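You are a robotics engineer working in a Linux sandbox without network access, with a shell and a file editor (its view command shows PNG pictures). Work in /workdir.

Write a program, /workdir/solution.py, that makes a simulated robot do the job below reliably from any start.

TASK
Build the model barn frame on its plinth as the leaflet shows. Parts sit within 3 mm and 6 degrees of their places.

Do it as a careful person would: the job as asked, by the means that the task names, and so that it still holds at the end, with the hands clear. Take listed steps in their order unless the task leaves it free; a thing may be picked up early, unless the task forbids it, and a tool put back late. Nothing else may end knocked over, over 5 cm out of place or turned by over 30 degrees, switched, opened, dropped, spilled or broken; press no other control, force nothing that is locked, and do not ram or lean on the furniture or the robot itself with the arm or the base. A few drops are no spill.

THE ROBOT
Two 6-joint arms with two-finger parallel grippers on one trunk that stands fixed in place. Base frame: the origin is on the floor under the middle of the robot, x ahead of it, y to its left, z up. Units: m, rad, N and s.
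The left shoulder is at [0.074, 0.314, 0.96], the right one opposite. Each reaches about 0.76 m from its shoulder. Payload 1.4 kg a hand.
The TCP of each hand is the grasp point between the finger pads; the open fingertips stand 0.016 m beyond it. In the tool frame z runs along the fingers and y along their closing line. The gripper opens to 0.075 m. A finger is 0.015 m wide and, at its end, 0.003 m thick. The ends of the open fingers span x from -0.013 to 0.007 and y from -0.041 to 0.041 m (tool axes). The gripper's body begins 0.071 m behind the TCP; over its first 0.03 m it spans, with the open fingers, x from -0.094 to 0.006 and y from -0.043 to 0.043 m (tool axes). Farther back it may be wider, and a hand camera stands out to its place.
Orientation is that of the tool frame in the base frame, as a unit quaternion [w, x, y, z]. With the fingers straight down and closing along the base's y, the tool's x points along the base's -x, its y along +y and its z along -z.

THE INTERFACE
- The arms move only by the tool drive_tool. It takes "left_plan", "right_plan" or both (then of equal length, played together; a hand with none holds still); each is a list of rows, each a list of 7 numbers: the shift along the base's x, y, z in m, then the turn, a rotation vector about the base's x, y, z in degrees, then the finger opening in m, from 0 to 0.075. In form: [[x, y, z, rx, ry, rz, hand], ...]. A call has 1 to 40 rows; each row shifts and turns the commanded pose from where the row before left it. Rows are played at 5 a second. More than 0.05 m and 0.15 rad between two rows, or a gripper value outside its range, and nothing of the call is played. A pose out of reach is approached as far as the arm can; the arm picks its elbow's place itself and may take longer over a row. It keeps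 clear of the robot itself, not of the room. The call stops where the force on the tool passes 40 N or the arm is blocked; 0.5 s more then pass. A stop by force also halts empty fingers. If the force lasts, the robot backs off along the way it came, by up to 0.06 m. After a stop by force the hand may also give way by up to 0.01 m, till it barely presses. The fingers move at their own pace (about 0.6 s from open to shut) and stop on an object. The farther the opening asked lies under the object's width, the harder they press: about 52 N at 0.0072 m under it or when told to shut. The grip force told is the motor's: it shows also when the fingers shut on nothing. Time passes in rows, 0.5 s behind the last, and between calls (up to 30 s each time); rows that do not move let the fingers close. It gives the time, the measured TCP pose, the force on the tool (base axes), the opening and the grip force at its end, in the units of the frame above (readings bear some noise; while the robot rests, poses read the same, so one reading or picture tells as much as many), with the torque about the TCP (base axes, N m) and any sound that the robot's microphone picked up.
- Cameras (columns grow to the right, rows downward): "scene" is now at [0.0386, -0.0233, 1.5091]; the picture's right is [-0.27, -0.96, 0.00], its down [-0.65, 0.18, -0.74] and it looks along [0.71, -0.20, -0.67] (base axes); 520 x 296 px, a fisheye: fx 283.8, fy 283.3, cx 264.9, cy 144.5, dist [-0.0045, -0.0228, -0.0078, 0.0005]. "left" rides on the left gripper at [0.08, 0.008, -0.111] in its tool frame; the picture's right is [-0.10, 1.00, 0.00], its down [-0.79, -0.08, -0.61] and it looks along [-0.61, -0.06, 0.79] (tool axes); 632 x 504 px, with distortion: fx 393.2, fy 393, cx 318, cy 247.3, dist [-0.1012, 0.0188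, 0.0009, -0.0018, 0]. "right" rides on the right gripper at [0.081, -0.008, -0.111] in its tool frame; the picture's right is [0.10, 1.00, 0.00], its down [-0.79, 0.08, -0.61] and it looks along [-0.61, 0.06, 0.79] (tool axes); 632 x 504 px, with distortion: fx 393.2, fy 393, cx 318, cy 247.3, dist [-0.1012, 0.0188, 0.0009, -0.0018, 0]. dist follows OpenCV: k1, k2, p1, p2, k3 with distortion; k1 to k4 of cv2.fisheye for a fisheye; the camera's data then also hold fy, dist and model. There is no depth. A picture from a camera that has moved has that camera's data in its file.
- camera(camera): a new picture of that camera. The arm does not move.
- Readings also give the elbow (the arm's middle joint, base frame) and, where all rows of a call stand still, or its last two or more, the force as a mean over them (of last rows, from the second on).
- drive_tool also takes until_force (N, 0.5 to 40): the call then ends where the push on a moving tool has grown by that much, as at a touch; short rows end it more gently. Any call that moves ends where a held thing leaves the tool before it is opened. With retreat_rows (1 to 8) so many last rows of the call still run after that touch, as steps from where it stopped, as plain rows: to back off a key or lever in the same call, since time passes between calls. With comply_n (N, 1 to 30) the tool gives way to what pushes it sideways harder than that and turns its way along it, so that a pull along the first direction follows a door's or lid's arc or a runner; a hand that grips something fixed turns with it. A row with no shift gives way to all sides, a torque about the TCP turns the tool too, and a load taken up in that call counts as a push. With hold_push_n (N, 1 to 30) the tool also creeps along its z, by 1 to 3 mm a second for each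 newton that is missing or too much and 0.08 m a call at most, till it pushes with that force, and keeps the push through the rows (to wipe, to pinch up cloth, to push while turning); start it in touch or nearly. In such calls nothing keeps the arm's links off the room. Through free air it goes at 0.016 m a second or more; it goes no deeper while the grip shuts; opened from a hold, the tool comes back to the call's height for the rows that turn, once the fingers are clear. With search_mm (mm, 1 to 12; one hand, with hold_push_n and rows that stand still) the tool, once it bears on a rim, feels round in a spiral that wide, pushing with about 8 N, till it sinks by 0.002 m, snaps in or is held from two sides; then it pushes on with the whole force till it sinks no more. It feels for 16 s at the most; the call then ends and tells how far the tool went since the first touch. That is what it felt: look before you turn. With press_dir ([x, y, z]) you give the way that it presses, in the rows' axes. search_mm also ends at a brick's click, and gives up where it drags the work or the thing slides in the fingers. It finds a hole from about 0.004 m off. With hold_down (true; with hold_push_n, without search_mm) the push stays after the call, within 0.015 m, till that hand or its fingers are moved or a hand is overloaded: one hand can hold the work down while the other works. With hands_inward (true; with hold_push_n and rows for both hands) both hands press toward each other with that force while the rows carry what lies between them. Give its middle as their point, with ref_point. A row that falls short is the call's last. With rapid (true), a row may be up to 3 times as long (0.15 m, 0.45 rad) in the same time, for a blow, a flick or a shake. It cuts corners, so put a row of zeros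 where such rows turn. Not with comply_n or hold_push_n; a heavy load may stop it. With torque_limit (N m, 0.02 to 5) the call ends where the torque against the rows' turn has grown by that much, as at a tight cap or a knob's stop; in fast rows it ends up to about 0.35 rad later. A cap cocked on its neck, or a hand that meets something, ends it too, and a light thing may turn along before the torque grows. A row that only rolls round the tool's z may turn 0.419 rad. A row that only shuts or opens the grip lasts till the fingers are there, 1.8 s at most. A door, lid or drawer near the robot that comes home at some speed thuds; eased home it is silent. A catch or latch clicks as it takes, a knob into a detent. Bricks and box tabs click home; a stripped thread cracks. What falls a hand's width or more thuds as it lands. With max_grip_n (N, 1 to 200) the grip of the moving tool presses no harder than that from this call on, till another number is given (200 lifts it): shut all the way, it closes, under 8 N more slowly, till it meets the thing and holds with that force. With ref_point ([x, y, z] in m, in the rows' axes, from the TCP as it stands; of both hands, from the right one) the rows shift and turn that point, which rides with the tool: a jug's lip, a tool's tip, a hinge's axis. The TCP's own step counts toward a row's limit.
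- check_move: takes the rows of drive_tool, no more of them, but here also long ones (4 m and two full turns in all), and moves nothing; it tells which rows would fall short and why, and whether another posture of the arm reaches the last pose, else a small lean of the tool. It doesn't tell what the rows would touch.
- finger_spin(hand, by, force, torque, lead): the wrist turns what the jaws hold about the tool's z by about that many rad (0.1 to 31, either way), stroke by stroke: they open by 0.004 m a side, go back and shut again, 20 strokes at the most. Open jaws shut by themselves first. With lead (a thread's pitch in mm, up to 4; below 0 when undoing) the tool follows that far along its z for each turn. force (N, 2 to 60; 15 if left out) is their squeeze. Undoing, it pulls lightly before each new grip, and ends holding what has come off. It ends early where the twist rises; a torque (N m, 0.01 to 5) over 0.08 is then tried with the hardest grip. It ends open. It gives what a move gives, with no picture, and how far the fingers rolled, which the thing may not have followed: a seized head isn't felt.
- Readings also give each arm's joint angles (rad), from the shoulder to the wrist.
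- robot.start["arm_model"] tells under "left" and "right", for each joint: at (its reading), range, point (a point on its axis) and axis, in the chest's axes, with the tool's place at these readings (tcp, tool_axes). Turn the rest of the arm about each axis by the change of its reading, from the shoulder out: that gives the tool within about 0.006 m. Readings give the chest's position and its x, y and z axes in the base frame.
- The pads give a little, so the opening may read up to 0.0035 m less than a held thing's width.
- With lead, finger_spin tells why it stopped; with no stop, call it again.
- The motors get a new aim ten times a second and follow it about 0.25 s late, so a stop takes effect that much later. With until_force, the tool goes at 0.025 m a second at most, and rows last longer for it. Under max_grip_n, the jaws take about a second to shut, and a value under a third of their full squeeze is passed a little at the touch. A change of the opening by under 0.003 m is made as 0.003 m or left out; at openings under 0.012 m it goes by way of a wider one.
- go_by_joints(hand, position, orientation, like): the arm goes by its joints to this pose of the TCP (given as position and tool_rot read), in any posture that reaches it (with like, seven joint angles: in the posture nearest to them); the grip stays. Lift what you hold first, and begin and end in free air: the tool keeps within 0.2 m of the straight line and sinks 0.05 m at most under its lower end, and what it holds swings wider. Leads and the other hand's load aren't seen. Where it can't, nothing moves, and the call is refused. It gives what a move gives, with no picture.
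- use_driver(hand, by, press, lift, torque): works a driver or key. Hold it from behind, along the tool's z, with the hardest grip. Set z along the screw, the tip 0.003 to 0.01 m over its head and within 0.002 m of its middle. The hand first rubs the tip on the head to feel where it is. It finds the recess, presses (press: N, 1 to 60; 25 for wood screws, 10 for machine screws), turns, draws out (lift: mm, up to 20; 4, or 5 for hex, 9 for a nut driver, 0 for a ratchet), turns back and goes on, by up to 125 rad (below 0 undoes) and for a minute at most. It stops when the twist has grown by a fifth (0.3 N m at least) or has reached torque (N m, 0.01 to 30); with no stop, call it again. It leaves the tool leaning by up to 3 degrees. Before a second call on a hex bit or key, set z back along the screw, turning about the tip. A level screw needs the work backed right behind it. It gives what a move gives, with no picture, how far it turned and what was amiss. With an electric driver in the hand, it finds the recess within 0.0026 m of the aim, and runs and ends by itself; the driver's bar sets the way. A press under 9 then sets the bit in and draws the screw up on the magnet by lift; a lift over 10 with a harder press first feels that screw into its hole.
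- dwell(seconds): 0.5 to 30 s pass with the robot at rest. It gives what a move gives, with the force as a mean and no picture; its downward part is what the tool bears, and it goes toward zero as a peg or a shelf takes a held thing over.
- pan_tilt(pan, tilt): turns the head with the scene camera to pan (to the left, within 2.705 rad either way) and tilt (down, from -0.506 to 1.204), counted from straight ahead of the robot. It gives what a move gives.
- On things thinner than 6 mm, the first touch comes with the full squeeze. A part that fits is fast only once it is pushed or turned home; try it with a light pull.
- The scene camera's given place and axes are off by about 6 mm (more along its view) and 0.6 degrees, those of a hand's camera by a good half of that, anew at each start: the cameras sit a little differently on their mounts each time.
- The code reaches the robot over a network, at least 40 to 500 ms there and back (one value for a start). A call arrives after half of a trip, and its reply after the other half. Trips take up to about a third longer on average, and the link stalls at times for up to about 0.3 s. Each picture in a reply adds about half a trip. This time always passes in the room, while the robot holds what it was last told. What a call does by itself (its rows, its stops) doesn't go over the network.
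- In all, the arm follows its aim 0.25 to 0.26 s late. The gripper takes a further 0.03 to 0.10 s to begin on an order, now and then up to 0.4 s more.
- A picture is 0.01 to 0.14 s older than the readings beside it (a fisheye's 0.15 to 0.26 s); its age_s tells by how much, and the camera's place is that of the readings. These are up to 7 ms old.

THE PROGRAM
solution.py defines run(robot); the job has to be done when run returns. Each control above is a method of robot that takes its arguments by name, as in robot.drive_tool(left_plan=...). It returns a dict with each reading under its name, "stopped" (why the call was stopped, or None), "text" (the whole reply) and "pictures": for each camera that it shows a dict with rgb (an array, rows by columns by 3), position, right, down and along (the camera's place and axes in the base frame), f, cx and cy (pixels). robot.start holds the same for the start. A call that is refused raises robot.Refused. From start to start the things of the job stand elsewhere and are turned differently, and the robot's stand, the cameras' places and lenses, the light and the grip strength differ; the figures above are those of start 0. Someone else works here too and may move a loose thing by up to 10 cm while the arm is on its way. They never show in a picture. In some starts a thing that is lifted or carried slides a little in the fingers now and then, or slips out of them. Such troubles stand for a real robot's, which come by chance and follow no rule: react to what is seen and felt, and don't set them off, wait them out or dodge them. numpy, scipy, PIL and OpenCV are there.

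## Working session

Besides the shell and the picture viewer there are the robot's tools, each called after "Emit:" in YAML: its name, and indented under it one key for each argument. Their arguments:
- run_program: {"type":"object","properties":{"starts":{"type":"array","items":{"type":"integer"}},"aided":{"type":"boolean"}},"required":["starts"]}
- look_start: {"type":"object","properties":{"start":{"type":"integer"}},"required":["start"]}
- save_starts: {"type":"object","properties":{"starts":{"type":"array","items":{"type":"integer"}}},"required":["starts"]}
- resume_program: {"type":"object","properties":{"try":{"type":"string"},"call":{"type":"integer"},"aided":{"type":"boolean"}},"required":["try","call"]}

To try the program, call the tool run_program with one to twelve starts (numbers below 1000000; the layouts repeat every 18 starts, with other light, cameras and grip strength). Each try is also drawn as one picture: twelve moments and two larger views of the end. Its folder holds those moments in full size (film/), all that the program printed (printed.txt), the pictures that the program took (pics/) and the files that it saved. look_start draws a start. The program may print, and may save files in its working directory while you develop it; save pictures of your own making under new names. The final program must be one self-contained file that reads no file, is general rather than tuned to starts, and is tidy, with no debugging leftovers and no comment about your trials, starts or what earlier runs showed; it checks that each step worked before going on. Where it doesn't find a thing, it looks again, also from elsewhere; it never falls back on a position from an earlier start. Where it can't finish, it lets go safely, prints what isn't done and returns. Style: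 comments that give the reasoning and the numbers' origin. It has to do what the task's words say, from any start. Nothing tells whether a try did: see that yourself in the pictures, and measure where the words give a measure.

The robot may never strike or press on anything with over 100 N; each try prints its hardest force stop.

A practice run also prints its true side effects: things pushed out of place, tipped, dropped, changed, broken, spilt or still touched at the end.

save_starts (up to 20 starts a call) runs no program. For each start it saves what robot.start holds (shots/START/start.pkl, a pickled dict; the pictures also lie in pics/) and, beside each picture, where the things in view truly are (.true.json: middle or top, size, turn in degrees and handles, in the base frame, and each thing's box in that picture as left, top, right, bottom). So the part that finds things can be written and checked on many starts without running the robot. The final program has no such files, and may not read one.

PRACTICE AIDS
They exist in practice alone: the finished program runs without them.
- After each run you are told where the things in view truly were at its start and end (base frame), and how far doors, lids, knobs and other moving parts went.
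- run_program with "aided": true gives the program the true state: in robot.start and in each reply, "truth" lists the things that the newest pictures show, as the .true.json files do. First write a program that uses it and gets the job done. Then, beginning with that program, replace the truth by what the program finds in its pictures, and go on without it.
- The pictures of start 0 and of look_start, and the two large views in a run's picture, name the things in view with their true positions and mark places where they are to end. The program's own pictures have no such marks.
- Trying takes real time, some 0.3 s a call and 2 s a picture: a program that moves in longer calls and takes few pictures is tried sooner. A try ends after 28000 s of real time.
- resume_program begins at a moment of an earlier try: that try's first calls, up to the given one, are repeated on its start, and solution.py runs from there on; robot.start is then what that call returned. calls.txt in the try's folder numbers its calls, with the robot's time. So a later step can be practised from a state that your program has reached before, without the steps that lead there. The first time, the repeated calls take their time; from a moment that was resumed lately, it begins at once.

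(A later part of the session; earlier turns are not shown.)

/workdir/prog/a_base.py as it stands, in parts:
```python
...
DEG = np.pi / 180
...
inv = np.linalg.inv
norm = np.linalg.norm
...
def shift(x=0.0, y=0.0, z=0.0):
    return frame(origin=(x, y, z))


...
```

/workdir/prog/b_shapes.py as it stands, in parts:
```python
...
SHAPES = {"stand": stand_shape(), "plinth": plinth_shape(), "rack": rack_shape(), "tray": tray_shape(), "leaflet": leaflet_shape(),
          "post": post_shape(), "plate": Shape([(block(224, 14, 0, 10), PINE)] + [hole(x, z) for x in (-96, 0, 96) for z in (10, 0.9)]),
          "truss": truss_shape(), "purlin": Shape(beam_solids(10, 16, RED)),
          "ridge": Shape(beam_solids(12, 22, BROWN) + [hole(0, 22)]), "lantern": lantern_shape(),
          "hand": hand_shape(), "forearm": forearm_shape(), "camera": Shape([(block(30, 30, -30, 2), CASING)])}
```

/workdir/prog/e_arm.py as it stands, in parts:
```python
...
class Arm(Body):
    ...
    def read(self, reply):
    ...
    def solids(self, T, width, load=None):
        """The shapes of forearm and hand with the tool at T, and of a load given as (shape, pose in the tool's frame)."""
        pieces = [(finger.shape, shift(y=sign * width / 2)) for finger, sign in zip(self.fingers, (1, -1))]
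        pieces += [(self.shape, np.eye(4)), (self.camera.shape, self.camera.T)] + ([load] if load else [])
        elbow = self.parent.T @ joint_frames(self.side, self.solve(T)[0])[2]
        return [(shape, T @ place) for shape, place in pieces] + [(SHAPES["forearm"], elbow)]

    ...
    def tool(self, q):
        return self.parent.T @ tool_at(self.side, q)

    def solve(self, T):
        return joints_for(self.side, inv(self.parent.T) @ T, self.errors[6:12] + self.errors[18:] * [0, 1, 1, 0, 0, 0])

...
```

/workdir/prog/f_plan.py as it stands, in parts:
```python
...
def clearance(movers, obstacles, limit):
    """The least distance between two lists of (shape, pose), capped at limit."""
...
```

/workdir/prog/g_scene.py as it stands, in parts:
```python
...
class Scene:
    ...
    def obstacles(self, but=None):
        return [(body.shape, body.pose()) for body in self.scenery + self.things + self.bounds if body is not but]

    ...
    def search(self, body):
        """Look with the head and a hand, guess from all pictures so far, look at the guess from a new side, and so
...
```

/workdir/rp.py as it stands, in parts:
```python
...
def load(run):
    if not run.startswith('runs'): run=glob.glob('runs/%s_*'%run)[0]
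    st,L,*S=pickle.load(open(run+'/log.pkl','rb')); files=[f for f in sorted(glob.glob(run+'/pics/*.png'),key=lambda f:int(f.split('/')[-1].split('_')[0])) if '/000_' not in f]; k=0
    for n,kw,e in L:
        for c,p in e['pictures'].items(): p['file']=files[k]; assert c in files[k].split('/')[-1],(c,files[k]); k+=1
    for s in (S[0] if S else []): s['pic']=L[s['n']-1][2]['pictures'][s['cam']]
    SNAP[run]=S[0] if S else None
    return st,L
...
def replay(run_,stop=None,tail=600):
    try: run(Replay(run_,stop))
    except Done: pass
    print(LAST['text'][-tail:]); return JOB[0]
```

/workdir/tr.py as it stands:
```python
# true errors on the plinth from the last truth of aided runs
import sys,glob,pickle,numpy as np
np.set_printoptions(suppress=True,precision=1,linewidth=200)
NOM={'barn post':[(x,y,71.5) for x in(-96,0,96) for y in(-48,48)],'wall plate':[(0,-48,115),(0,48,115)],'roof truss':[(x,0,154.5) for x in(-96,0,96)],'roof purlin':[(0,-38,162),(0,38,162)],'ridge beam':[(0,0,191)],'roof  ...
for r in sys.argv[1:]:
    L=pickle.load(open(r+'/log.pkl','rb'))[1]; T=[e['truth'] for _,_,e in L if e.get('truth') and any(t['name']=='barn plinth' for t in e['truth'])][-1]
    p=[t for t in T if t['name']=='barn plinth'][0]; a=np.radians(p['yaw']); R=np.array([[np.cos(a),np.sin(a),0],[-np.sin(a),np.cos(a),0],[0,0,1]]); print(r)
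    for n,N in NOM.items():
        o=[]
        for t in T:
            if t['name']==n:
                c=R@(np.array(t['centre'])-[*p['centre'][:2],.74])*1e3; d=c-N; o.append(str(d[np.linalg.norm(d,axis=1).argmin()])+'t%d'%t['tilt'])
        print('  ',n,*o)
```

Emit:
run_program:
  starts: [3,13,16,4,14,2,9,11]
  aided: true

```text
start 3: the program ran to its end; ended at 956 s after 429 calls; force stops 0; side effects: none; picture: runs/020_start3/film.png
truly, at the start (base frame, m): barn plinth middle [0.559, 0.012, 0.755], turned -76.0 degrees; barn post middle [0.437, 0.327, 0.805], turned -93.0 degrees; barn post middle [0.434, 0.272, 0.805], turned -93.0 degrees; barn post middle [0.431, 0.217, 0.805], turned -93.0 degrees; barn post middle [0.485, 0.325, 0.805], turned -93.0 degrees; barn post middle [0.482, 0.27, 0.805], turned -93.0 degrees; barn post middle [0.479, 0.215, 0.805], turned -93.0 degrees; wall plate middle [0.54, -0.164, 0.762], turned 0.0 degrees; wall plate middle [0.54, -0.208, 0.762], turned 0.0 degrees; roof truss middle [0.546, 0.266, 0.782], turned -93.0 degrees; roof truss middle [0.601, 0.263, 0.782], turned -93.0 degrees; roof truss middle [0.656, 0.26, 0.782], turned -93.0 degrees; roof purlin middle [0.54, -0.25, 0.765], turned 0.0 degrees; roof purlin middle [0.54, -0.29, 0.765], turned 0.0 degrees; ridge beam middle [0.54, -0.331, 0.768], turned 0.0 degrees; roof lantern middle [0.569, -0.403, 0.772], turned -96.0 degrees
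truly, at the end (base frame, m): barn plinth middle [0.437, -0.004, 0.755], turned -91.0 degrees; barn post middle [0.486, -0.005, 0.811], turned -91.0 degrees; barn post middle [0.484, -0.101, 0.811], turned -91.0 degrees; barn post middle [0.388, -0.099, 0.811], turned 179.0 degrees; barn post middle [0.39, -0.003, 0.811], turned -91.0 degrees; barn post middle [0.488, 0.091, 0.811], turned -91.0 degrees; barn post middle [0.392, 0.093, 0.811], turned -91.0 degrees; wall plate middle [0.39, -0.003, 0.855], turned 89.0 degrees; wall plate middle [0.486, -0.005, 0.855], turned 89.0 degrees; roof truss middle [0.436, -0.1, 0.894], turned 179.0 degrees; roof truss middle [0.438, -0.004, 0.894], turned 179.0 degrees; roof truss middle [0.44, 0.092, 0.894], turned 179.0 degrees; roof purlin middle [0.4, -0.003, 0.902], turned 89.0 degrees; roof purlin middle [0.476, -0.005, 0.902], turned 89.0 degrees; ridge beam middle [0.438, -0.005, 0.931], turned 89.0 degrees; roof lantern middle [0.437, -0.005, 0.957], turned -91.0 degrees
The frame is built.
calls 429 pics 160 legs 16 cpu 92

start 13: the program ran to its end; ended at 1203 s after 544 calls; force stops 0; side effects: none; picture: runs/020_start13/film.png
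truly, at the start (base frame, m): barn plinth middle [0.471, 0.072, 0.755], turned -91.0 degrees; barn post middle [0.343, 0.36, 0.805], turned -91.0 degrees; barn post middle [0.342, 0.305, 0.805], turned -91.0 degrees; barn post middle [0.341, 0.25, 0.805], turned -91.0 degrees; barn post middle [0.391, 0.359, 0.805], turned -91.0 degrees; barn post middle [0.39, 0.304, 0.805], turned -91.0 degrees; barn post middle [0.389, 0.249, 0.805], turned -91.0 degrees; wall plate middle [0.44, -0.114, 0.762], turned 0.0 degrees; wall plate middle [0.44, -0.158, 0.762], turned 0.0 degrees; roof truss middle [0.454, 0.303, 0.782], turned -91.0 degrees; roof truss middle [0.509, 0.302, 0.782], turned -91.0 degrees; roof truss middle [0.564, 0.301, 0.782], turned -91.0 degrees; roof purlin middle [0.44, -0.2, 0.765], turned 0.0 degrees; roof purlin middle [0.44, -0.24, 0.765], turned 0.0 degrees; ridge beam middle [0.44, -0.281, 0.768], turned 0.0 degrees; roof lantern middle [0.262, -0.359, 0.754], turned 113.0 degrees
truly, at the end (base frame, m): barn plinth middle [0.331, 0.056, 0.755], turned -90.0 degrees; barn post middle [0.379, 0.056, 0.811], turned 89.0 degrees; barn post middle [0.379, -0.04, 0.811], turned 179.0 degrees; barn post middle [0.282, -0.039, 0.811], turned -1.0 degrees; barn post middle [0.284, 0.153, 0.811], turned 89.0 degrees; barn post middle [0.38, 0.152, 0.811], turned 90.0 degrees; barn post middle [0.283, 0.056, 0.811], turned 0.0 degrees; wall plate middle [0.283, 0.056, 0.855], turned 90.0 degrees; wall plate middle [0.38, 0.056, 0.855], turned 90.0 degrees; roof truss middle [0.331, -0.04, 0.894], turned 179.0 degrees; roof truss middle [0.331, 0.056, 0.894], turned 180.0 degrees; roof truss middle [0.332, 0.153, 0.894], turned 180.0 degrees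; roof purlin middle [0.293, 0.055, 0.902], turned 90.0 degrees; roof purlin middle [0.37, 0.056, 0.902], turned 90.0 degrees; ridge beam middle [0.332, 0.057, 0.931], turned 90.0 degrees; roof lantern middle [0.332, 0.057, 0.957], turned -90.0 degrees
The frame is built.
calls 544 pics 201 legs 18 cpu 111

start 16: the program ran to its end; ended at 1051 s after 471 calls; force stops 0; side effects: none; picture: runs/020_start16/film.png
truly, at the start (base frame, m): barn plinth middle [0.494, 0.166, 0.755], turned -98.0 degrees; barn post middle [0.328, 0.465, 0.805], turned -90.0 degrees; barn post middle [0.328, 0.41, 0.805], turned -90.0 degrees; barn post middle [0.328, 0.355, 0.805], turned -90.0 degrees; barn post middle [0.376, 0.465, 0.805], turned -90.0 degrees; barn post middle [0.376, 0.41, 0.805], turned -90.0 degrees; barn post middle [0.376, 0.355, 0.805], turned -90.0 degrees; wall plate middle [0.422, -0.011, 0.762], turned -2.0 degrees; wall plate middle [0.421, -0.055, 0.762], turned -2.0 degrees; roof truss middle [0.44, 0.41, 0.782], turned -90.0 degrees; roof truss middle [0.495, 0.41, 0.782], turned -90.0 degrees; roof truss middle [0.55, 0.41, 0.782], turned -90.0 degrees; roof purlin middle [0.419, -0.097, 0.765], turned -2.0 degrees; roof purlin middle [0.418, -0.137, 0.765], turned -2.0 degrees; ridge beam middle [0.436, -0.262, 0.751], turned 178.0 degrees; roof lantern middle [0.477, -0.223, 0.772], turned 144.0 degrees
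truly, at the end (base frame, m): barn plinth middle [0.354, 0.161, 0.755], turned -98.0 degrees; barn post middle [0.415, 0.249, 0.811], turned 82.0 degrees; barn post middle [0.401, 0.154, 0.811], turned 82.0 degrees; barn post middle [0.388, 0.059, 0.811], turned 82.0 degrees; barn post middle [0.319, 0.263, 0.811], turned 82.0 degrees; barn post middle [0.306, 0.168, 0.811], turned 82.0 degrees; barn post middle [0.293, 0.072, 0.811], turned 82.0 degrees; wall plate middle [0.401, 0.154, 0.855], turned -98.0 degrees; wall plate middle [0.306, 0.167, 0.855], turned -98.0 degrees; roof truss middle [0.341, 0.066, 0.894], turned 172.0 degrees; roof truss middle [0.354, 0.161, 0.894], turned 172.0 degrees; roof truss middle [0.367, 0.257, 0.894], turned 172.0 degrees; roof purlin middle [0.392, 0.155, 0.902], turned -98.0 degrees; roof purlin middle [0.317, 0.167, 0.902], turned 82.0 degrees; ridge beam middle [0.354, 0.16, 0.931], turned -98.0 degrees; roof lantern middle [0.354, 0.16, 0.957], turned -98.0 degrees
The frame is built.
calls 471 pics 172 legs 16 cpu 111

start 4: the program ran to its end; ended at 1023 s after 456 calls; force stops 0; side effects: none; picture: runs/020_start4/film.png
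truly, at the start (base frame, m): barn plinth middle [0.481, 0.158, 0.755], turned -86.0 degrees; barn post middle [0.335, 0.469, 0.805], turned -90.0 degrees; barn post middle [0.335, 0.414, 0.805], turned -90.0 degrees; barn post middle [0.335, 0.359, 0.805], turned -90.0 degrees; barn post middle [0.383, 0.469, 0.805], turned -90.0 degrees; barn post middle [0.383, 0.414, 0.805], turned -90.0 degrees; barn post middle [0.383, 0.359, 0.805], turned -90.0 degrees; wall plate middle [0.446, -0.015, 0.762], turned 5.0 degrees; wall plate middle [0.45, -0.059, 0.762], turned 5.0 degrees; roof truss middle [0.447, 0.414, 0.782], turned -90.0 degrees; roof truss middle [0.502, 0.414, 0.782], turned -90.0 degrees; roof truss middle [0.557, 0.414, 0.782], turned -90.0 degrees; roof purlin middle [0.454, -0.101, 0.765], turned 5.0 degrees; roof purlin middle [0.457, -0.14, 0.765], turned 5.0 degrees; ridge beam middle [0.461, -0.181, 0.768], turned 5.0 degrees; roof lantern middle [0.432, -0.223, 0.772], turned -100.0 degrees
truly, at the end (base frame, m): barn plinth middle [0.331, 0.149, 0.755], turned -93.0 degrees; barn post middle [0.384, 0.242, 0.811], turned 87.0 degrees; barn post middle [0.38, 0.147, 0.811], turned 87.0 degrees; barn post middle [0.374, 0.05, 0.811], turned 87.0 degrees; barn post middle [0.289, 0.248, 0.811], turned 87.0 degrees; barn post middle [0.283, 0.152, 0.811], turned 87.0 degrees; barn post middle [0.278, 0.056, 0.811], turned 177.0 degrees; wall plate middle [0.38, 0.146, 0.855], turned -93.0 degrees; wall plate middle [0.283, 0.152, 0.855], turned 87.0 degrees; roof truss middle [0.327, 0.053, 0.894], turned 177.0 degrees; roof truss middle [0.332, 0.149, 0.894], turned 177.0 degrees; roof truss middle [0.336, 0.246, 0.894], turned 177.0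 degrees; roof purlin middle [0.294, 0.152, 0.902], turned 87.0 degrees; roof purlin middle [0.37, 0.148, 0.902], turned 87.0 degrees; ridge beam middle [0.332, 0.148, 0.931], turned 87.0 degrees; roof lantern middle [0.332, 0.147, 0.957], turned -93.0 degrees
The frame is built.
calls 456 pics 163 legs 16 cpu 91

start 14: the program ran to its end; ended at 1068 s after 476 calls; force stops 0; side effects: none; picture: runs/020_start14/film.png
truly, at the start (base frame, m): barn plinth middle [0.471, 0.12, 0.755], turned -84.0 degrees; barn post middle [0.328, 0.415, 0.805], turned -90.0 degrees; barn post middle [0.328, 0.36, 0.805], turned -90.0 degrees; barn post middle [0.328, 0.305, 0.805], turned -90.0 degrees; barn post middle [0.376, 0.415, 0.805], turned -90.0 degrees; barn post middle [0.376, 0.36, 0.805], turned -90.0 degrees; barn post middle [0.376, 0.305, 0.805], turned -90.0 degrees; wall plate middle [0.44, -0.064, 0.762], turned 0.0 degrees; wall plate middle [0.44, -0.108, 0.762], turned 0.0 degrees; roof truss middle [0.44, 0.36, 0.782], turned -90.0 degrees; roof truss middle [0.495, 0.36, 0.782], turned -90.0 degrees; roof truss middle [0.55, 0.36, 0.782], turned -90.0 degrees; roof purlin middle [0.44, -0.15, 0.765], turned 0.0 degrees; roof purlin middle [0.44, -0.19, 0.765], turned 0.0 degrees; ridge beam middle [0.44, -0.231, 0.768], turned 0.0 degrees; roof lantern middle [0.491, -0.283, 0.772], turned -153.0 degrees
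truly, at the end (base frame, m): barn plinth middle [0.329, 0.093, 0.755], turned -91.0 degrees; barn post middle [0.279, -0.002, 0.811], turned 179.0 degrees; barn post middle [0.377, 0.091, 0.811], turned 89.0 degrees; barn post middle [0.375, -0.004, 0.811], turned -91.0 degrees; barn post middle [0.283, 0.19, 0.811], turned 89.0 degrees; barn post middle [0.281, 0.094, 0.811], turned 89.0 degrees; barn post middle [0.38, 0.188, 0.811], turned 88.0 degrees; wall plate middle [0.281, 0.094, 0.855], turned 89.0 degrees; wall plate middle [0.378, 0.091, 0.855], turned 88.0 degrees; roof truss middle [0.327, -0.003, 0.894], turned 178.0 degrees; roof truss middle [0.329, 0.093, 0.894], turned 179.0 degrees; roof truss middle [0.332, 0.189, 0.894], turned 179.0 degrees; roof purlin middle [0.291, 0.095, 0.902], turned 89.0 degrees; roof purlin middle [0.367, 0.092, 0.902], turned 89.0 degrees; ridge beam middle [0.329, 0.094, 0.931], turned 89.0 degrees; roof lantern middle [0.329, 0.094, 0.957], turned -91.0 degrees
The frame is built.
calls 476 pics 173 legs 17 cpu 94

start 2: the program ran to its end; ended at 1210 s after 552 calls; force stops 0; side effects: none; picture: runs/020_start2/film.png
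truly, at the start (base frame, m): barn plinth middle [0.612, 0.113, 0.755], turned -84.0 degrees; barn post middle [0.445, 0.422, 0.805], turned -91.0 degrees; barn post middle [0.444, 0.367, 0.805], turned -91.0 degrees; barn post middle [0.443, 0.312, 0.805], turned -91.0 degrees; barn post middle [0.493, 0.421, 0.805], turned -91.0 degrees; barn post middle [0.492, 0.366, 0.805], turned -91.0 degrees; barn post middle [0.491, 0.311, 0.805], turned -91.0 degrees; wall plate middle [0.53, -0.066, 0.762], turned -3.0 degrees; wall plate middle [0.527, -0.11, 0.762], turned -3.0 degrees; roof truss middle [0.556, 0.365, 0.782], turned -91.0 degrees; roof truss middle [0.611, 0.363, 0.782], turned -91.0 degrees; roof truss middle [0.666, 0.362, 0.782], turned -91.0 degrees; roof purlin middle [0.496, -0.137, 0.765], turned -3.0 degrees; roof purlin middle [0.522, -0.191, 0.765], turned -3.0 degrees; ridge beam middle [0.52, -0.232, 0.768], turned -3.0 degrees; roof lantern middle [0.552, -0.341, 0.754], turned -5.0 degrees
truly, at the end (base frame, m): barn plinth middle [0.446, 0.115, 0.755], turned -91.0 degrees; barn post middle [0.495, 0.211, 0.811], turned 89.0 degrees; barn post middle [0.494, 0.115, 0.811], turned -90.0 degrees; barn post middle [0.493, 0.019, 0.811], turned -91.0 degrees; barn post middle [0.399, 0.212, 0.811], turned -91.0 degrees; barn post middle [0.398, 0.116, 0.811], turned -91.0 degrees; barn post middle [0.397, 0.02, 0.811], turned -91.0 degrees; wall plate middle [0.494, 0.115, 0.855], turned -91.0 degrees; wall plate middle [0.398, 0.116, 0.855], turned 90.0 degrees; roof truss middle [0.445, 0.019, 0.894], turned 179.0 degrees; roof truss middle [0.446, 0.116, 0.894], turned 179.0 degrees; roof truss middle [0.447, 0.211, 0.894],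 turned 179.0 degrees; roof purlin middle [0.484, 0.115, 0.902], turned -90.0 degrees; roof purlin middle [0.408, 0.114, 0.902], turned 89.0 degrees; ridge beam middle [0.446, 0.115, 0.931], turned 89.0 degrees; roof lantern middle [0.446, 0.115, 0.957], turned 90.0 degrees
!at 484 there is no free path
!at 485 there is no free path
The frame is built.
calls 552 pics 198 legs 19 cpu 112

start 9: the program ran to its end; ended at 1059 s after 489 calls; force stops 0; side effects: none; picture: runs/020_start9/film.png
truly, at the start (base frame, m): barn plinth middle [0.477, 0.015, 0.755], turned -91.0 degrees; barn post middle [0.331, 0.309, 0.805], turned -90.0 degrees; barn post middle [0.331, 0.254, 0.805], turned -90.0 degrees; barn post middle [0.331, 0.199, 0.805], turned -90.0 degrees; barn post middle [0.379, 0.309, 0.805], turned -90.0 degrees; barn post middle [0.379, 0.254, 0.805], turned -90.0 degrees; barn post middle [0.379, 0.199, 0.805], turned -90.0 degrees; wall plate middle [0.44, -0.164, 0.762], turned 0.0 degrees; wall plate middle [0.44, -0.208, 0.762], turned 0.0 degrees; roof truss middle [0.443, 0.254, 0.782], turned -90.0 degrees; roof truss middle [0.498, 0.254, 0.782], turned -90.0 degrees; roof truss middle [0.553, 0.254, 0.782], turned -90.0 degrees; roof purlin middle [0.44, -0.25, 0.765], turned 0.0 degrees; roof purlin middle [0.44, -0.29, 0.765], turned 0.0 degrees; ridge beam middle [0.44, -0.331, 0.768], turned 0.0 degrees; roof lantern middle [0.431, -0.382, 0.772], turned 124.0 degrees
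truly, at the end (base frame, m): barn plinth middle [0.336, 0.022, 0.755], turned -91.0 degrees; barn post middle [0.386, 0.118, 0.811], turned -91.0 degrees; barn post middle [0.383, -0.074, 0.811], turned -91.0 degrees; barn post middle [0.287, -0.073, 0.811], turned 179.0 degrees; barn post middle [0.384, 0.022, 0.811], turned -91.0 degrees; barn post middle [0.288, 0.023, 0.811], turned -1.0 degrees; barn post middle [0.289, 0.119, 0.811], turned -91.0 degrees; wall plate middle [0.288, 0.023, 0.855], turned 89.0 degrees; wall plate middle [0.385, 0.021, 0.855], turned 89.0 degrees; roof truss middle [0.335, -0.073, 0.894], turned 179.0 degrees; roof truss middle [0.336, 0.023, 0.894], turned 179.0 degrees; roof truss middle [0.337, 0.119, 0.894], turned 179.0 degrees; roof purlin middle [0.298, 0.025, 0.902], turned 89.0 degrees; roof purlin middle [0.374, 0.022, 0.902], turned 89.0 degrees; ridge beam middle [0.336, 0.022, 0.931], turned 89.0 degrees; roof lantern middle [0.336, 0.022, 0.957], turned -91.0 degrees
!at 50 there is no free path
!at 409 the purlin does not go home
The frame is built.
calls 489 pics 180 legs 18 cpu 101

start 11: the program ran to its end; ended at 1189 s after 475 calls; force stops 0; side effects: none; picture: runs/020_start11/film.png
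truly, at the start (base frame, m): barn plinth middle [0.487, 0.061, 0.755], turned -83.0 degrees; barn post middle [0.328, 0.365, 0.805], turned -90.0 degrees; barn post middle [0.328, 0.31, 0.805], turned -90.0 degrees; barn post middle [0.328, 0.255, 0.805], turned -90.0 degrees; barn post middle [0.376, 0.365, 0.805], turned -90.0 degrees; barn post middle [0.376, 0.31, 0.805], turned -90.0 degrees; barn post middle [0.376, 0.255, 0.805], turned -90.0 degrees; wall plate middle [0.44, -0.114, 0.762], turned 0.0 degrees; wall plate middle [0.44, -0.158, 0.762], turned 0.0 degrees; roof truss middle [0.44, 0.31, 0.782], turned -90.0 degrees; roof truss middle [0.495, 0.31, 0.782], turned -90.0 degrees; roof truss middle [0.55, 0.31, 0.782], turned -90.0 degrees; roof purlin middle [0.44, -0.2, 0.765], turned 0.0 degrees; roof purlin middle [0.44, -0.24, 0.765], turned 0.0 degrees; ridge beam middle [0.489, -0.312, 0.759], turned 22.0 degrees; roof lantern middle [0.306, -0.389, 0.754], turned 76.0 degrees
truly, at the end (base frame, m): barn plinth middle [0.339, 0.046, 0.755], turned -90.0 degrees; barn post middle [0.388, 0.046, 0.811], turned 90.0 degrees; barn post middle [0.387, -0.05, 0.811], turned 179.0 degrees; barn post middle [0.291, -0.05, 0.811], turned 0.0 degrees; barn post middle [0.292, 0.142, 0.811], turned 90.0 degrees; barn post middle [0.388, 0.142, 0.811], turned -91.0 degrees; barn post middle [0.292, 0.046, 0.811], turned -1.0 degrees; wall plate middle [0.292, 0.046, 0.855], turned 90.0 degrees; wall plate middle [0.388, 0.045, 0.855], turned 90.0 degrees; roof truss middle [0.339, -0.05, 0.894], turned 180.0 degrees; roof truss middle [0.34, 0.046, 0.894], turned 180.0 degrees; roof truss middle [0.341, 0.142, 0.894], turned 179.0 degrees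; roof purlin middle [0.302, 0.047, 0.902], turned 90.0 degrees; roof purlin middle [0.378, 0.046, 0.902], turned 90.0 degrees; ridge beam middle [0.34, 0.047, 0.931], turned 89.0 degrees; roof lantern middle [0.34, 0.047, 0.957], turned -90.0 degrees
The frame is built.
calls 475 pics 176 legs 17 cpu 100
```

```bash
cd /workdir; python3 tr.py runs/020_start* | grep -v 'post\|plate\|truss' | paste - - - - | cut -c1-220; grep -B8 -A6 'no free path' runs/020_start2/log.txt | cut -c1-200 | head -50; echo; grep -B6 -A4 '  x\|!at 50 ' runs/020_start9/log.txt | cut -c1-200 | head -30
```

```text
runs/020_start11	   roof purlin [-1.  1.  0.]t0 [0. 1. 0.]t0	   ridge beam [-1.  1.  0.]t0	   roof lantern [-1.   1.  -0.5]t0
runs/020_start13	   roof purlin [ 1. -0.  0.]t0 [0. 1. 0.]t0	   ridge beam [-1.  1.  0.]t0	   roof lantern [-1.   1.  -0.5]t0
runs/020_start14	   roof purlin [-1.3 -0.   0. ]t0 [0.3 0.  0. ]t0	   ridge beam [-1. -0.  0.]t0	   roof lantern [-1.  -0.  -0.5]t0
runs/020_start16	   roof purlin [0.7 0.5 0. ]t0 [-0.8  0.5  0. ]t0	   ridge beam [1.  0.1 0. ]t0	   roof lantern [ 1.   0.1 -0.5]t0
runs/020_start2	   roof purlin [-0.7 -0.   0. ]t0 [1.7 0.  0. ]t0	   ridge beam [0. 0. 0.]t0	   roof lantern [ 0.   0.  -0.5]t0
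runs/020_start3	   roof purlin [-0.4  1.   0. ]t0 [0.3 1.  0. ]t0	   ridge beam [1. 1. 0.]t0	   roof lantern [ 1.   0.  -0.5]t0
runs/020_start4	   roof purlin [-1.1  0.9  0. ]t0 [-1.  1.  0.]t0	   ridge beam [0.9 1.1 0. ]t0	   roof lantern [ 1.9  1.1 -0.5]t0
runs/020_start9	   roof purlin [-2.3 -0.   0. ]t0 [-0.7 -0.   0. ]t0	   ridge beam [0. 0. 0.]t0	   roof lantern [ 0.   0.  -0.5]t0
468 r  put   d[0.1 0.  0.7] err[-0.8 -0.8 13.7][-0.3 -0.3 -0. ] slip[-0.  -0.1  0. ][ 0.1 -0.  -0.1] ridge:128/0.63 low 
471 r  put   d[ 0.1 -0.1 -0.6] err[ 0.3 -0.7 13.5][-0.  -0.2  0.2] slip[-0. -0.  0.][ 0.1 -0.  -0. ] ridge:132/0.57 low 
473 rP put   d[ 0.3 -0.4  0.4] err[ 0.3 -0.7  0.2][ 0.2  0.  -0. ] roof[-0.   0.2 -0.1] slip[ 0.1  0.  -0.1][-0.2  0.1  0.3] ridge:127/0.80 low 
476 r  put   d[-0.5  0.4  0. ] SET[ 0.7  0.1 -0. ][-0.1 -0.  -0. ] ridge:154/0.73 low 
479 l  inspe d[0.8 1.3 1.2] purlin@1.1(24) purlin@0.1(0) ridge@1.1(38) low 
481 l  inspe d[-0.2  0.9  0.6] purlin@1.1(5) purlin@0.1(5) ridge@1.2(36) low 
483 l  inspe d[-0.3 -0.3  0.7] purlin@1.2(25) purlin@0.1(7) ridge@1.2(42) low 
LEG lantern right cost 16.9 pitch 60 open 16/16 to [447.5 119.5 932.9] yaw -90 up [0. 0. 1.]  (0.0s)
!at 484 Setback: there is no free path
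LEG lantern right cost 22.9 pitch 60 open 16/16 to [447.5 119.5 932.9] yaw -90 up [0. 0. 1.]  (0.0s)
!at 485 Setback: there is no free path
LEG lantern right cost 25.5 pitch 90 open 16/16 to [ 522.5 -373.1  753.1] yaw 5 up [ 0.  -1.   0.1] STOP (0.3s)
488 r  reach d[ 1.3 -0.2  0.9] err[ 2.2 -1.7 65.7][-0.3 -0.3  0.2] lantern:252/0.55 low 
491 r  reach d[1.2 0.2 0.9] err[ 2.3 -0.4 28.2][ 0.3 -1.  -0.1] lantern:269/0.57 low 
494 r  reach d[1.  0.7 0.2] err[-2.1 -0.4 18.7][-0.1  0.5  0.1] lantern:270/0.61 low 
497 r  reach d[ 0.5  0.4 -0.2] err[-0.3  0.2 22.4][ 0.3  0.3 -0. ] lantern:269/0.56 low 
499 r  reach d[ 0.3 -0.1  0.3] err[-2.   0.2 -2.5][0.3 0.6 0. ] lantern:250/0.64 low 

DRAG from [335.3  25.2 739.8] yaw 89 up [0. 0. 1.] none (2.4s)
LEG post left cost 11.2 pitch 20 open 16/16 to [382.  -71.4 753.8] yaw -91 up [-0. -0.  1.]  (0.1s)
 42 l  reach d[-0.9 -1.   1.2] err[-2.  -0.7 88.6][-0.1 -0.1  0. ] post:107/0.67 low 
 45 l  reach d[-0.3 -0.3 -0. ] err[ 0.1 -0.9 48.4][-0.  -0.2  0.2] post:129/0.67 low 
 47 l  reach d[-0.2  0.2 -0.5] err[-0.2  0.3  0.5][-0.   0.   0.2] post:139/0.71 low 
 50 l  pick  d[-0.9  0.1 -0.7] slip[-0.3 -0.4 -0.2][ 0.3 -0.1  0.1] post:148/0.71 low 
!at 50 Setback: there is no free path
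LEG post left cost 10.4 pitch 20 open -13/16 to [385.1 120.5 753.8] yaw -1 up [-0.  0.  1.]  (0.0s)
 53 l  put   d[ 0.2 -0.5  0.5] err[-2.1  0.1 50. ][-0.2  0.2  0.4] slip[-0.  -0.1  0.1][0.1 0.1 0.1] post:151/0.79 low 
 56 l  put   d[-0.8 -1.6 -0.2] err[-0.2 -2.  21.1][ 0.1 -0.  -0.2] slip[-0.  0. -0.][-0. -0. -0.] post:152/0.77 low 
 59 l  put   d[-1.  -0.4 -0.1] err[-0.2 -0.5 22.8][0.  0.1 0.1] slip[-0.1 -0.   0. ][ 0. -0.  0.] post:148/0.78 low 
```

```bash
cd /workdir; grep -B32 -A28 '!at 409' runs/020_start9/log.txt | cut -c1-200; tail -3 runs/020_start9/log.txt
```

```text
330 r  reach d[-0.5 -0.2 -0.6] err[ 0.2 -0.8  0.3][ 0.  -0.2  0.1] purlin:157/0.79 low 
333 r  pick  d[-0.4 -0.1 -0.3] slip[0.1 0.3 0.6][ 0.6 -0.4  0.3] purlin:103/0.85 low 
335 r  put   d[ 0.  -0.9 -0.4] err[-1.   0.2 45.5][ 0.1 -0.3  0.5] slip[-0. -0.  0.][-0.  -0.1 -0. ] purlin:103/0.80 low 
338 r  put   d[ 0.5  0.2 -0. ] err[ 0.3 -0.3 14.7][-0.3 -0.2  0.1] slip[ 0.  -0.   0.1][ 0. -0. -0.] purlin:103/0.78 low 
340 rP put   d[ 0.4 -0.4  0.5] err[ 0.2 -0.1 -0.4][ 0.3 -0.2  0.1] roof[ 0.1 -0.3 -0.2] slip[ 0.  -0.   0.1][ 0.  -0.1 -0.1] purlin:102/0.84 low 
343 r  put   d[-0.1 -0.8  0.1] SET[ 0.1 -0.1 -0.2][-0.1 -0.2  0.2] purlin:136/0.87 low 
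345 r  inspe d[-1.7  0.6  1.2] purlin@0.2(14) low 
LEG purlin right cost 10.7 pitch 10 open 16/16 to [297.6  25.6 893.8] yaw 89 up [-0.  0.  1.]  (0.0s)
347 r  reach d[0.3 0.2 0.4] err[-0.3 -3.4 57.2][ 0.4 -0.  -0.5] purlin:148/0.88 low 
350 r  reach d[-1.  -0.4 -0.6] err[-0.7 -0.9 19.2][ 0.3 -0.   0.2] purlin:156/0.82 low 
352 r  reach d[ 0.8 -0.1  0.5] err[-1.  -0.2 -0.7][-0.  -0.2 -0. ] purlin:161/0.83 low 
355 r  pick  d[-1.  -0.7 -1.1] slip[ 1.9 -0.2  7.9][-0.4  1.2  0.1] purlin:103/0.83 low 
357 r  put   d[-0.2  0.1  0. ] err[-3.6  4.2 45.6][0.1 0.4 0.5] slip[-0.   0.   0.2][ 0.  -0.1  0. ] purlin:103/0.81 low 
360 r  put   d[ 0.5 -0.3 -0.2] err[ 0.6  1.  12.9][ 0.   0.1 -0.1] slip[-0.   0.   0.2][ 0.  -0.1 -0. ] purlin:98/0.84 low 
363 r  put   d[ 0.  -0.4 -0.4] err[-0.7 -1.3 15. ][-0.2  0.1 -0.1] slip[-0.1 -0.   0.1][ 0. -0. -0.] purlin:103/0.83 low 
366 r  put   d[-0.5  0.5  0.2] err[ 0.3 -0.2 15.5][ 0.2 -0.1  0.1] slip[-0.  -0.   0.1][ 0. -0. -0.] purlin:104/0.83 low 
368 rP put   d[ 0.7 -0.5  0. ] err[ 0.1 -1.3  3. ][-1.  -0.2  0.1] roof[ 0.2 -0.1  0. ] slip[ 0.3 -0.  -0.7][0.1 1.1 0. ] purlin:99/0.83 low 
370 rP put   d[ 0.6 -0.4  1. ] err[ 0.1 -1.3  2.9][-0.9 -0.2  0. ] roof[ 0.3 -0.2 -0. ] slip[ 0.3  0.  -0.6][0.1 1.1 0.1] purlin:98/0.82 low 
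374 r  put   d[-0.  -0.1 -0. ] err[ 0.3 -0.1 16. ][-1.7 -0.1 -0.2] slip[ 0.3 -0.  -1.1][0.2 1.4 0.1] purlin:102/0.87 low 
376 rP put   d[ 0.2 -0.1  0.6] err[ 0.1 -0.1  3.5][-1.2 -0.2  0. ] roof[0.2 0.  0. ] slip[ 0.3  0.  -0.7][-0.2  1.3 -0. ] purlin:99/0.85 low 
378 rP put   d[-0.3  0.   0.2] err[ 0.1 -0.1  3.5][-1.2 -0.2  0. ] roof[ 0.2 -0.3  0. ] slip[ 0.4  0.  -0.8][-0.2  1.4 -0. ] purlin:96/0.83 low 
382 r  put   d[-0.2 -0.   0.1] err[-0.3  1.1 18.5][-1.3  0.   0.1] slip[ 0.2 -0.  -0.5][ 0.1  1.4 -0.1] purlin:105/0.87 low 
385 r  put   d[ 0.2  0.3 -0.3] err[ 0.3 -0.  15.7][-0.1 -0.2  0. ] slip[-0.1 -0.  -0. ][ 0.1  0.1 -0. ] purlin:103/0.83 low 
387 rP put   d[ 0.1 -0.3  0.6] err[ 0.1 -1.   3.3][-1.1 -0.3  0.1] roof[ 0.1 -0.   0.1] slip[ 0.4 -0.  -0.8][-0.1  1.4 -0.1] purlin:97/0.85 low 
389 rP put   d[-0.  -0.3  1. ] err[ 0.1 -1.   3.3][-1.1 -0.5  0.1] roof[ 0.2 -0.1  0. ] slip[ 0.4 -0.1 -0.9][ 0.   1.5 -0.1] purlin:98/0.84 low 
393 r  put   d[ 0.5 -0.3 -0.1] err[-0.1 -1.1 17. ][-1.6  0.   0.2] slip[ 0.2 -0.  -0.6][ 0.1  1.5 -0.1] purlin:102/0.84 low 
396 r  put   d[-0.5 -0.   0.1] err[-0.3  0.3 15.6][ 0.  -0.2  0.1] slip[-0.2 -0.   0.1][ 0.1  0.  -0. ] purlin:104/0.84 low 
398 rP put   d[ 0.4 -0.   0.8] err[ 0.4 -0.6  3.3][-1.2 -0.5  0.1] roof[ 0.2 -0.1  0. ] slip[ 0.2 -0.1 -1. ][ 0.2  1.4 -0.1] purlin:103/0.82 low 
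400 rP put   d[ 0.3 -0.1  0.7] err[ 0.4 -0.6  3.3][-1.3 -0.5  0.2] roof[ 0.4 -0.3  0. ] slip[ 0.3 -0.1 -1.1][ 0.2  1.5 -0.1] purlin:102/0.81 low 
404 r  put   d[ 0.2 -0.2 -0.3] err[ 0.3  0.2 16.8][-1.3 -0.2  0.3] slip[ 0.1 -0.1 -0.7][ 0.3  1.4 -0.1] purlin:104/0.84 low 
406 rP put   d[-0.4 -0.1  0.1] err[ 0.2 -0.5  3.2][-1.2 -0.8  0.1] roof[0.2 0.1 0. ] slip[ 0.1 -0.1 -0.9][ 0.2  1.2 -0. ] purlin:100/0.84 low 
408 rP put   d[-0.3 -0.2  1. ] err[ 0.3 -0.7  3.4][-1.3 -1.1  0.1] roof[ 0.5 -0.2 -0. ] slip[ 0.3 -0.2 -1.3][ 0.4  1.5 -0.1] purlin:104/0.84 low 
!at 409 Setback: the purlin does not go home
LEG purlin right cost 16.5 pitch 17 open -9/16 to [297.6  25.7 893.9] yaw 89 up [-0.  0.  1.]  (0.0s)
412 r  put   d[ 0.3 -0.1  0.5] err[-1.1 -1.1 42.9][ 0.2 -0.2 -0.2] slip[0.6 0.4 2. ][-0.   0.   0.3] purlin:105/0.85 low 
415 r  put   d[-0.6 -0.1  0. ] err[-0.1 -0.9 16.3][ 0.1 -0.1 -0.1] slip[ 0.2 -0.   0.1][ 0.1 -0.1 -0. ] purlin:102/0.82 low 
417 rP put   d[-0.4  0.3 -0.1] err[-0.1 -1.5  0. ][0.5 0.  0. ] roof[ 0.3  0.1 -0.1] slip[0.1 0.1 0.2][-0.2 -0.3  0.1] purlin:97/0.82 low 
421 r  put   d[-0.1  0.1  0.5] err[ 0.3  0.9 16.8][0.3 0.1 0.3] slip[0.1 0.1 0.1][-0.1 -0.1  0.1] purlin:101/0.82 low 
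423 rP put   d[ 0.5 -0.6 -0.4] err[-0.1 -0.   0.1][0.4 0.1 0.1] roof[ 0.6 -0.1 -0.1] slip[ 0.1  0.  -0. ][ 0.1 -0.2  0. ] purlin:101/0.81 low 
426 r  put   d[ 0.6 -0.8 -0.1] SET[0.3 0.  0.2][-0.  -0.5  0.2] purlin:136/0.82 low 
429 l  inspe d[1.  0.7 0.8] purlin@0.9(8) purlin@0.3(19) low 
LEG ridge right cost 11.2 pitch 20 open 16/16 to [335.5  25.1 919.9] yaw 89 up [-0.  0.  1.]  (0.0s)
432 r  reach d[-0.4 -0.1  0.1] err[ 1.2 -1.2 59.5][-0.2 -0.3  0.1] ridge:150/0.86 low 
435 r  reach d[-0.3 -0.2  0.1] err[ 1.1  1.3 21.6][-0.3 -0.1 -0.4] ridge:163/0.87 low 
437 r  reach d[-0.1 -0.3 -0.1] err[-1.4 -0.7 -0.8][0.2 0.2 0.3] ridge:170/0.89 low 
440 r  pick  d[-0.5  0.1 -0.4] slip[-0.5  0.1  0.3][ 0.5 -0.3  0.3] ridge:125/0.85 low 
442 r  put   d[ 0.4 -0.4  0.5] err[-2.  -0.6 44.5][ 0.2 -0.1  0.7] slip[ 0. -0. -0.][ 0. -0. -0.] ridge:120/0.77 low 
445 r  put   d[ 0.4 -0.1  0.2] err[-1.5 -0.1 14.6][-0.4  0.1  0.6] slip[ 0.  -0.  -0.1][-0.  0. -0.] ridge:119/0.79 low 
448 r  put   d[-0.2 -0.1  0.3] err[ 1.1  0.2 15.7][ 0.  -0.3  0.3] slip[ 0. -0. -0.][ 0.  0. -0.] ridge:119/0.74 low 
451 r  put   d[-0.1 -0.  -0.2] err[ 0.4 -0.9 15. ][-0.1 -0.  -0. ] slip[ 0. -0. -0.][ 0.  0. -0.] ridge:119/0.72 low 
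453 rP put   d[-0.3 -0.1  0.3] err[-0.  -0.4  0.2][0.8 0.3 0.1] roof[0.3 0.3 0. ] slip[-0.1  0.   0.1][-0.2 -0.4  0. ] ridge:119/0.78 low 
456 r  put   d[-0.3  0.1  0.2] SET[-0.6  0.  -0.2][-0.1 -0.2  0.1] ridge:150/0.82 low 
459 l  inspe d[1.  0.6 1.3] purlin@1.3(8) purlin@0.3(19) ridge@-0.2(39) low 
LEG lantern right cost 11.2 pitch 20 open 16/16 to [335.6  24.6 932.7] yaw 89 up [ 0. -0.  1.]  (0.0s)
462 r  reach d[-0.2  0.2  0.5] err[ 1.9 -0.8 69.8][-0.1 -0.6  0.2] lantern:230/0.76 low 
465 r  reach d[0.2 0.7 0.1] err[-0.   1.5 27.8][ 0.4 -0.2  0.2] lantern:236/0.81 low 
467 r  reach d[-0.6  0.6 -0.5] err[ 0.4  0.6 -0.7][0.8 0.  0. ] lantern:237/0.75 low 
470 r  pick  d[0.7 0.3 0.6] slip[-0.5 -0.2  0.2][ 0.5 -0.1  0. ] lantern:213/0.80 low 
472 r  put   d[ 0.1 -0.3  0.1] err[-0.6  2.3 33.5][1.5 0.7 0.8] slip[ 0.3 -0.   4.5][ 0.  -2.2 -0.1] lantern:214/0.80 low 
475 r  put   d[ 0.2 -0.1  0.1] err[-1.2 -1.6 16.6][ 0.5 -0.1  0.1] slip[-0.  0.  0.][-0.  0.  0.] lantern:214/0.80 low 
478 r  put   d[-0.  -0.3 -0.2] err[-0.7  0.5 16.7][ 0.4 -0.4 -0. ] slip[-0.  0.  0.][-0.  0. -0.] lantern:216/0.80 low 
485 r  inspe d[ 0.1 -0.5  0.7] purlin@1.4(4) purlin@0.3(16) ridge@-0.2(19) low 
488 l  inspe d[0.5 0.2 0.6] purlin@1.4(9) purlin@0.3(18) ridge@-0.2(31) low 
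The frame is built.
```

```bash
cd /workdir; cat > y4.py <<'E'
# est vs truth of roof beams along the plinth (last snapshot)
exec(open('rp.py').read())
A=[]
for r in sys.argv[1:]:
    st,L,S=pickle.load(open(r+'/log.pkl','rb')); s=S[-1]
    T=[e['truth'] for _,_,e in L if e.get('truth') and sum(t['name']=='roof truss' for t in e['truth'])==3][-1]
    P=[T_ for k,T_,p,_ in s['things'] if k=='plinth'][0]
    ref=np.mean([t['centre'] for t in T if t['name'] in('roof truss','wall plate','barn plinth')],0); o=[]
    for k,M,p,_ in s['things']:
        if k in('purlin','ridge','lantern') and p in('roof','ridge'):
            e=(inv(P)@M)[:3,3]*1e3; D=[(np.array(t['centre'])-ref)@P[:3,:3]*1e3 for t in T if k in t['name']]
            if D: d=min(D,key=lambda d:abs(d[1]-e[1])); o.append('%s %.1f/%.1f'%(k[0],e[0],d[0])); A.append((k=='purlin',e[0],d[0]))
    print(r[5:],*o)
A=np.array(A)
for v in (1,0):
    B=A[A[:,0]==v]; print('rms',np.sqrt(((B[:,1]-B[:,2])**2).mean()),'slope',B[:,1]@B[:,2]/(B[:,1]@B[:,1]),'true rms',np.sqrt((B[:,2]**2).mean()))
E
python3 y4.py runs/019_start{23,7,8,10,12,13,29} runs/020_*
```

```text
019_start23 p -1.0/-0.5 p -1.0/-0.5 r 0.4/0.5 l -0.2/-0.5
019_start7 p -0.9/-0.5 p -0.6/-0.2 r 0.3/0.7 l 1.2/1.7
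019_start8 p 1.0/0.2 p -0.3/-0.8 r -1.4/-1.8 l -1.9/-2.8
019_start10 p 0.2/0.3 p 0.9/0.7 r -0.7/-1.0 l -1.0/-1.0
019_start12 p -0.1/-0.1 p 0.7/0.4 r -0.3/-0.8 l 0.0/0.2
019_start13 p -0.0/0.0 p 0.7/0.3 r 0.0/0.2 l 0.4/0.2
019_start29 p 0.5/0.1 p 0.7/0.2 r -0.1/-0.3
020_start11 p 0.9/0.9 p 0.9/0.4 r 1.1/1.2 l 1.0/1.2
020_start13 p 0.1/-0.0 p -1.1/-1.3 r 0.7/0.8 l 0.8/0.8
020_start14 p 0.5/0.1 p 1.5/1.2 r 1.5/1.2 l 1.4/1.2
020_start16 p 1.0/1.1 p -0.8/-0.9 r -0.8/-1.0 l -0.4/-1.0
020_start2 p 1.2/1.6 p -0.0/0.1 r 1.3/0.3 l 0.7/0.3
020_start3 p -0.2/-0.2 p -0.6/0.2 r -1.4/-1.0 l -1.6/-1.0
020_start4 p -0.8/-0.9 p -1.3/-0.8 r 1.3/1.1 l 2.0/2.1
020_start9 p 1.4/1.9 p 0.3/0.1 r -0.2/-0.5 l -0.4/-0.5
rms 0.3800972668175238 slope 0.7951263069684683 true rms 0.7338066878074311
rms 0.386136794830614 slope 1.019584473025129 true rms 1.101725120862922
```

```bash
cd /workdir; cat > y5.py <<'E'
exec(open('rp.py').read())
_route=route; FAIL=[]
def route(arm,goal,obstacles,load):
    try: return _route(arm,goal,obstacles,load)
    except Setback:
        names={id(v):k for k,v in SHAPES.items()}; width=max(arm.width,arm.opening)
        def worst(q):
            S=arm.solids(arm.tool(q),width,load)
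            d,i,j=min((clearance([a],[b],.03),i,j) for i,a in enumerate(S) for j,b in enumerate(obstacles))
            return '%.1f %s-%s'%(d*1e3,names.get(id(S[i][0]),'finger'),names.get(id(obstacles[j][0]),'other%d'%j))
        o=['q %s goal %s %s'%(arm.q/DEG,goal/DEG,arm.tool(goal)[:3,3])]
        for q in (arm.q,goal):
            l=[]
            for _ in range(7):
                l.append(worst(q)); h,m=arm.solve(shift(z=0.035)@arm.tool(q)); q=h if m>.05 else q-.07*np.eye(6)[1]
            o.append(str(l))
        FAIL.append('\n'.join(o)); raise
replay(sys.argv[1],int(sys.argv[2]),100); print(*FAIL,sep='\n')
E
python3 y5.py runs/020_start9 52 & python3 y5.py runs/020_start2 487; wait
```

```text
!at 50 there is no free path
calls 52 pics 15 legs 3 cpu 20
LEG post left cost 10.4 pitch 20 open -13/16 to [385.1 120.5 753.8] yaw -1 up [-0.  0.  1.]  (0.0s)

q [  2.4  -4.8 135.3  30.7   0.9   2.2] goal [-48.3  44.9  62.   58.6  13.9  40.5] [ 0.4 -0.1  0.9]
['2.9 camera-stand', '6.3 camera-stand', '27.5 camera-stand', '30.0 finger-other0', '30.0 finger-other0', '30.0 finger-other0', '30.0 finger-other0']
['30.0 finger-other0', '30.0 finger-other0', '30.0 finger-other0', '30.0 finger-other0', '30.0 finger-other0', '30.0 finger-other0', '30.0 finger-other0']
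!at 484 there is no free path
!at 485 there is no free path
calls 487 pics 174 legs 18 cpu 99
right cost 25.5 pitch 90 open 16/16 to [ 522.5 -373.1  753.1] yaw 5 up [ 0.  -1.   0.1] STOP (0.3s)

q [-31.4 -12.2 111.5  78.4   0.1 -31.2] goal [-18.7  70.7  37.1  79.4 -25.   73.9] [ 0.6 -0.3  0.8]
['30.0 finger-other0', '30.0 finger-other0', '30.0 finger-other0', '30.0 finger-other0', '30.0 finger-other0', '30.0 finger-other0', '30.0 finger-other0']
['6.2 hand-other21', '6.3 hand-other21', '7.2 hand-other21', '9.0 hand-other21', '11.5 hand-other21', '14.9 hand-other21', '19.1 hand-other21']
q [-32.5 -10.8 103.7  84.8   0.2 -31.2] goal [-18.7  70.7  37.1  79.4 -25.   73.9] [ 0.6 -0.3  0.8]
['30.0 finger-other0', '30.0 finger-other0', '30.0 finger-other0', '30.0 finger-other0', '30.0 finger-other0', '30.0 finger-other0', '30.0 finger-other0']
['6.2 hand-other21', '6.3 hand-other21', '7.2 hand-other21', '9.0 hand-other21', '11.5 hand-other21', '14.9 hand-other21', '19.1 hand-other21']
```

```bash
cd /workdir; cat > y6.py <<'E'
import sys,re,numpy as np
for r in sys.argv[1:]:
    o=[]
    for l in open(r+'/log.txt'):
        m=re.search(r'slip\[(.*?)\]\[(.*?)\] (\w+)',l)
        if m and l[5]!='P':
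            a,b=np.array(m[1].split(),float),np.array(m[2].split(),float)
            if abs(a).max()>2.2 or abs(b).max()>2.2: o.append('%s %s %s %.0fmm %.0fdeg'%(l[:3],l[7:11],m[3],np.linalg.norm(a),np.linalg.norm(b)))
        if 'left the' in l: o.append('OUT '+l[:8])
    print(r[5:],*o,sep=' | ')
E
python3 y6.py runs/016_* runs/017_* runs/019_* runs/020_*
```

```text
016_start0 |  91 put  post 25mm 16deg | 116  put purlin 2mm 5deg | 117  put purlin 2mm 3deg | 117  put purlin 5mm 5deg
016_start1 | OUT !STOP 18 | OUT Setback: | 205 put  plate 4mm 4deg | 228 put  plate 3mm 3deg
016_start5 | 104  put post 3mm 3deg | 104  put post 3mm 3deg | 105  put post 3mm 2deg | 105  put post 3mm 2deg | 106  put post 3mm 2deg | 106  put post 3mm 2deg | 106  put post 3mm 2deg | 107  put post 3mm 2deg | 107  put post 2mm 2deg | 107  put post 3mm 2deg | 120  put post 3mm 2deg | 122  put post 3mm 2deg
016_start9 | 210 put  plate 3mm 4deg | 375 put  plate 2mm 3deg | 422 put  plate 5mm 8deg | 433 put  plate 2mm 4deg
017_start11
017_start15 | 101 put  post 5mm 2deg
017_start17 | OUT !STOP 19 | OUT Setback: | 254 put  plate 4mm 7deg
017_start25 |  86 put  post 3mm 1deg | 178 put  post 3mm 1deg | 320 put  purlin 4mm 3deg | 394 put  ridge 4mm 4deg | 414 pick lantern 2mm 4deg
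017_start33 | 267 put  plate 3mm 4deg | 294 put  plate 2mm 3deg
017_start5 | 381 put  purlin 3mm 8deg | 384 put  purlin 4mm 3deg | 387 put  purlin 5mm 2deg | 390 put  purlin 7mm 2deg | 398 put  purlin 7mm 4deg | 481 pick ridge 5mm 2deg | 483 put  ridge 6mm 2deg
017_start6 |  79 put  post 7mm 4deg |  93 put  post 8mm 6deg | 107 put  post 6mm 4deg | 280 put  plate 3mm 1deg | 438 pick ridge 6mm 1deg | 443 put  ridge 6mm 3deg
017_start7 |  79 put  post 4mm 3deg | 397 put  purlin 6mm 6deg | 403 put  purlin 4mm 3deg | 417 put  purlin 8mm 9deg | 420 put  purlin 1mm 3deg
019_start10
019_start12 |  55 pick post 3mm 2deg | 236 put  plate 2mm 3deg | 353 put  purlin 3mm 3deg
019_start13
019_start23
019_start29
019_start3
019_start7
019_start8
020_start11
020_start13 | 351 put  purlin 4mm 4deg
020_start14
020_start16
020_start2
020_start3
020_start4
020_start9 | 355 pick purlin 8mm 1deg | 472 put  lantern 5mm 2deg
```

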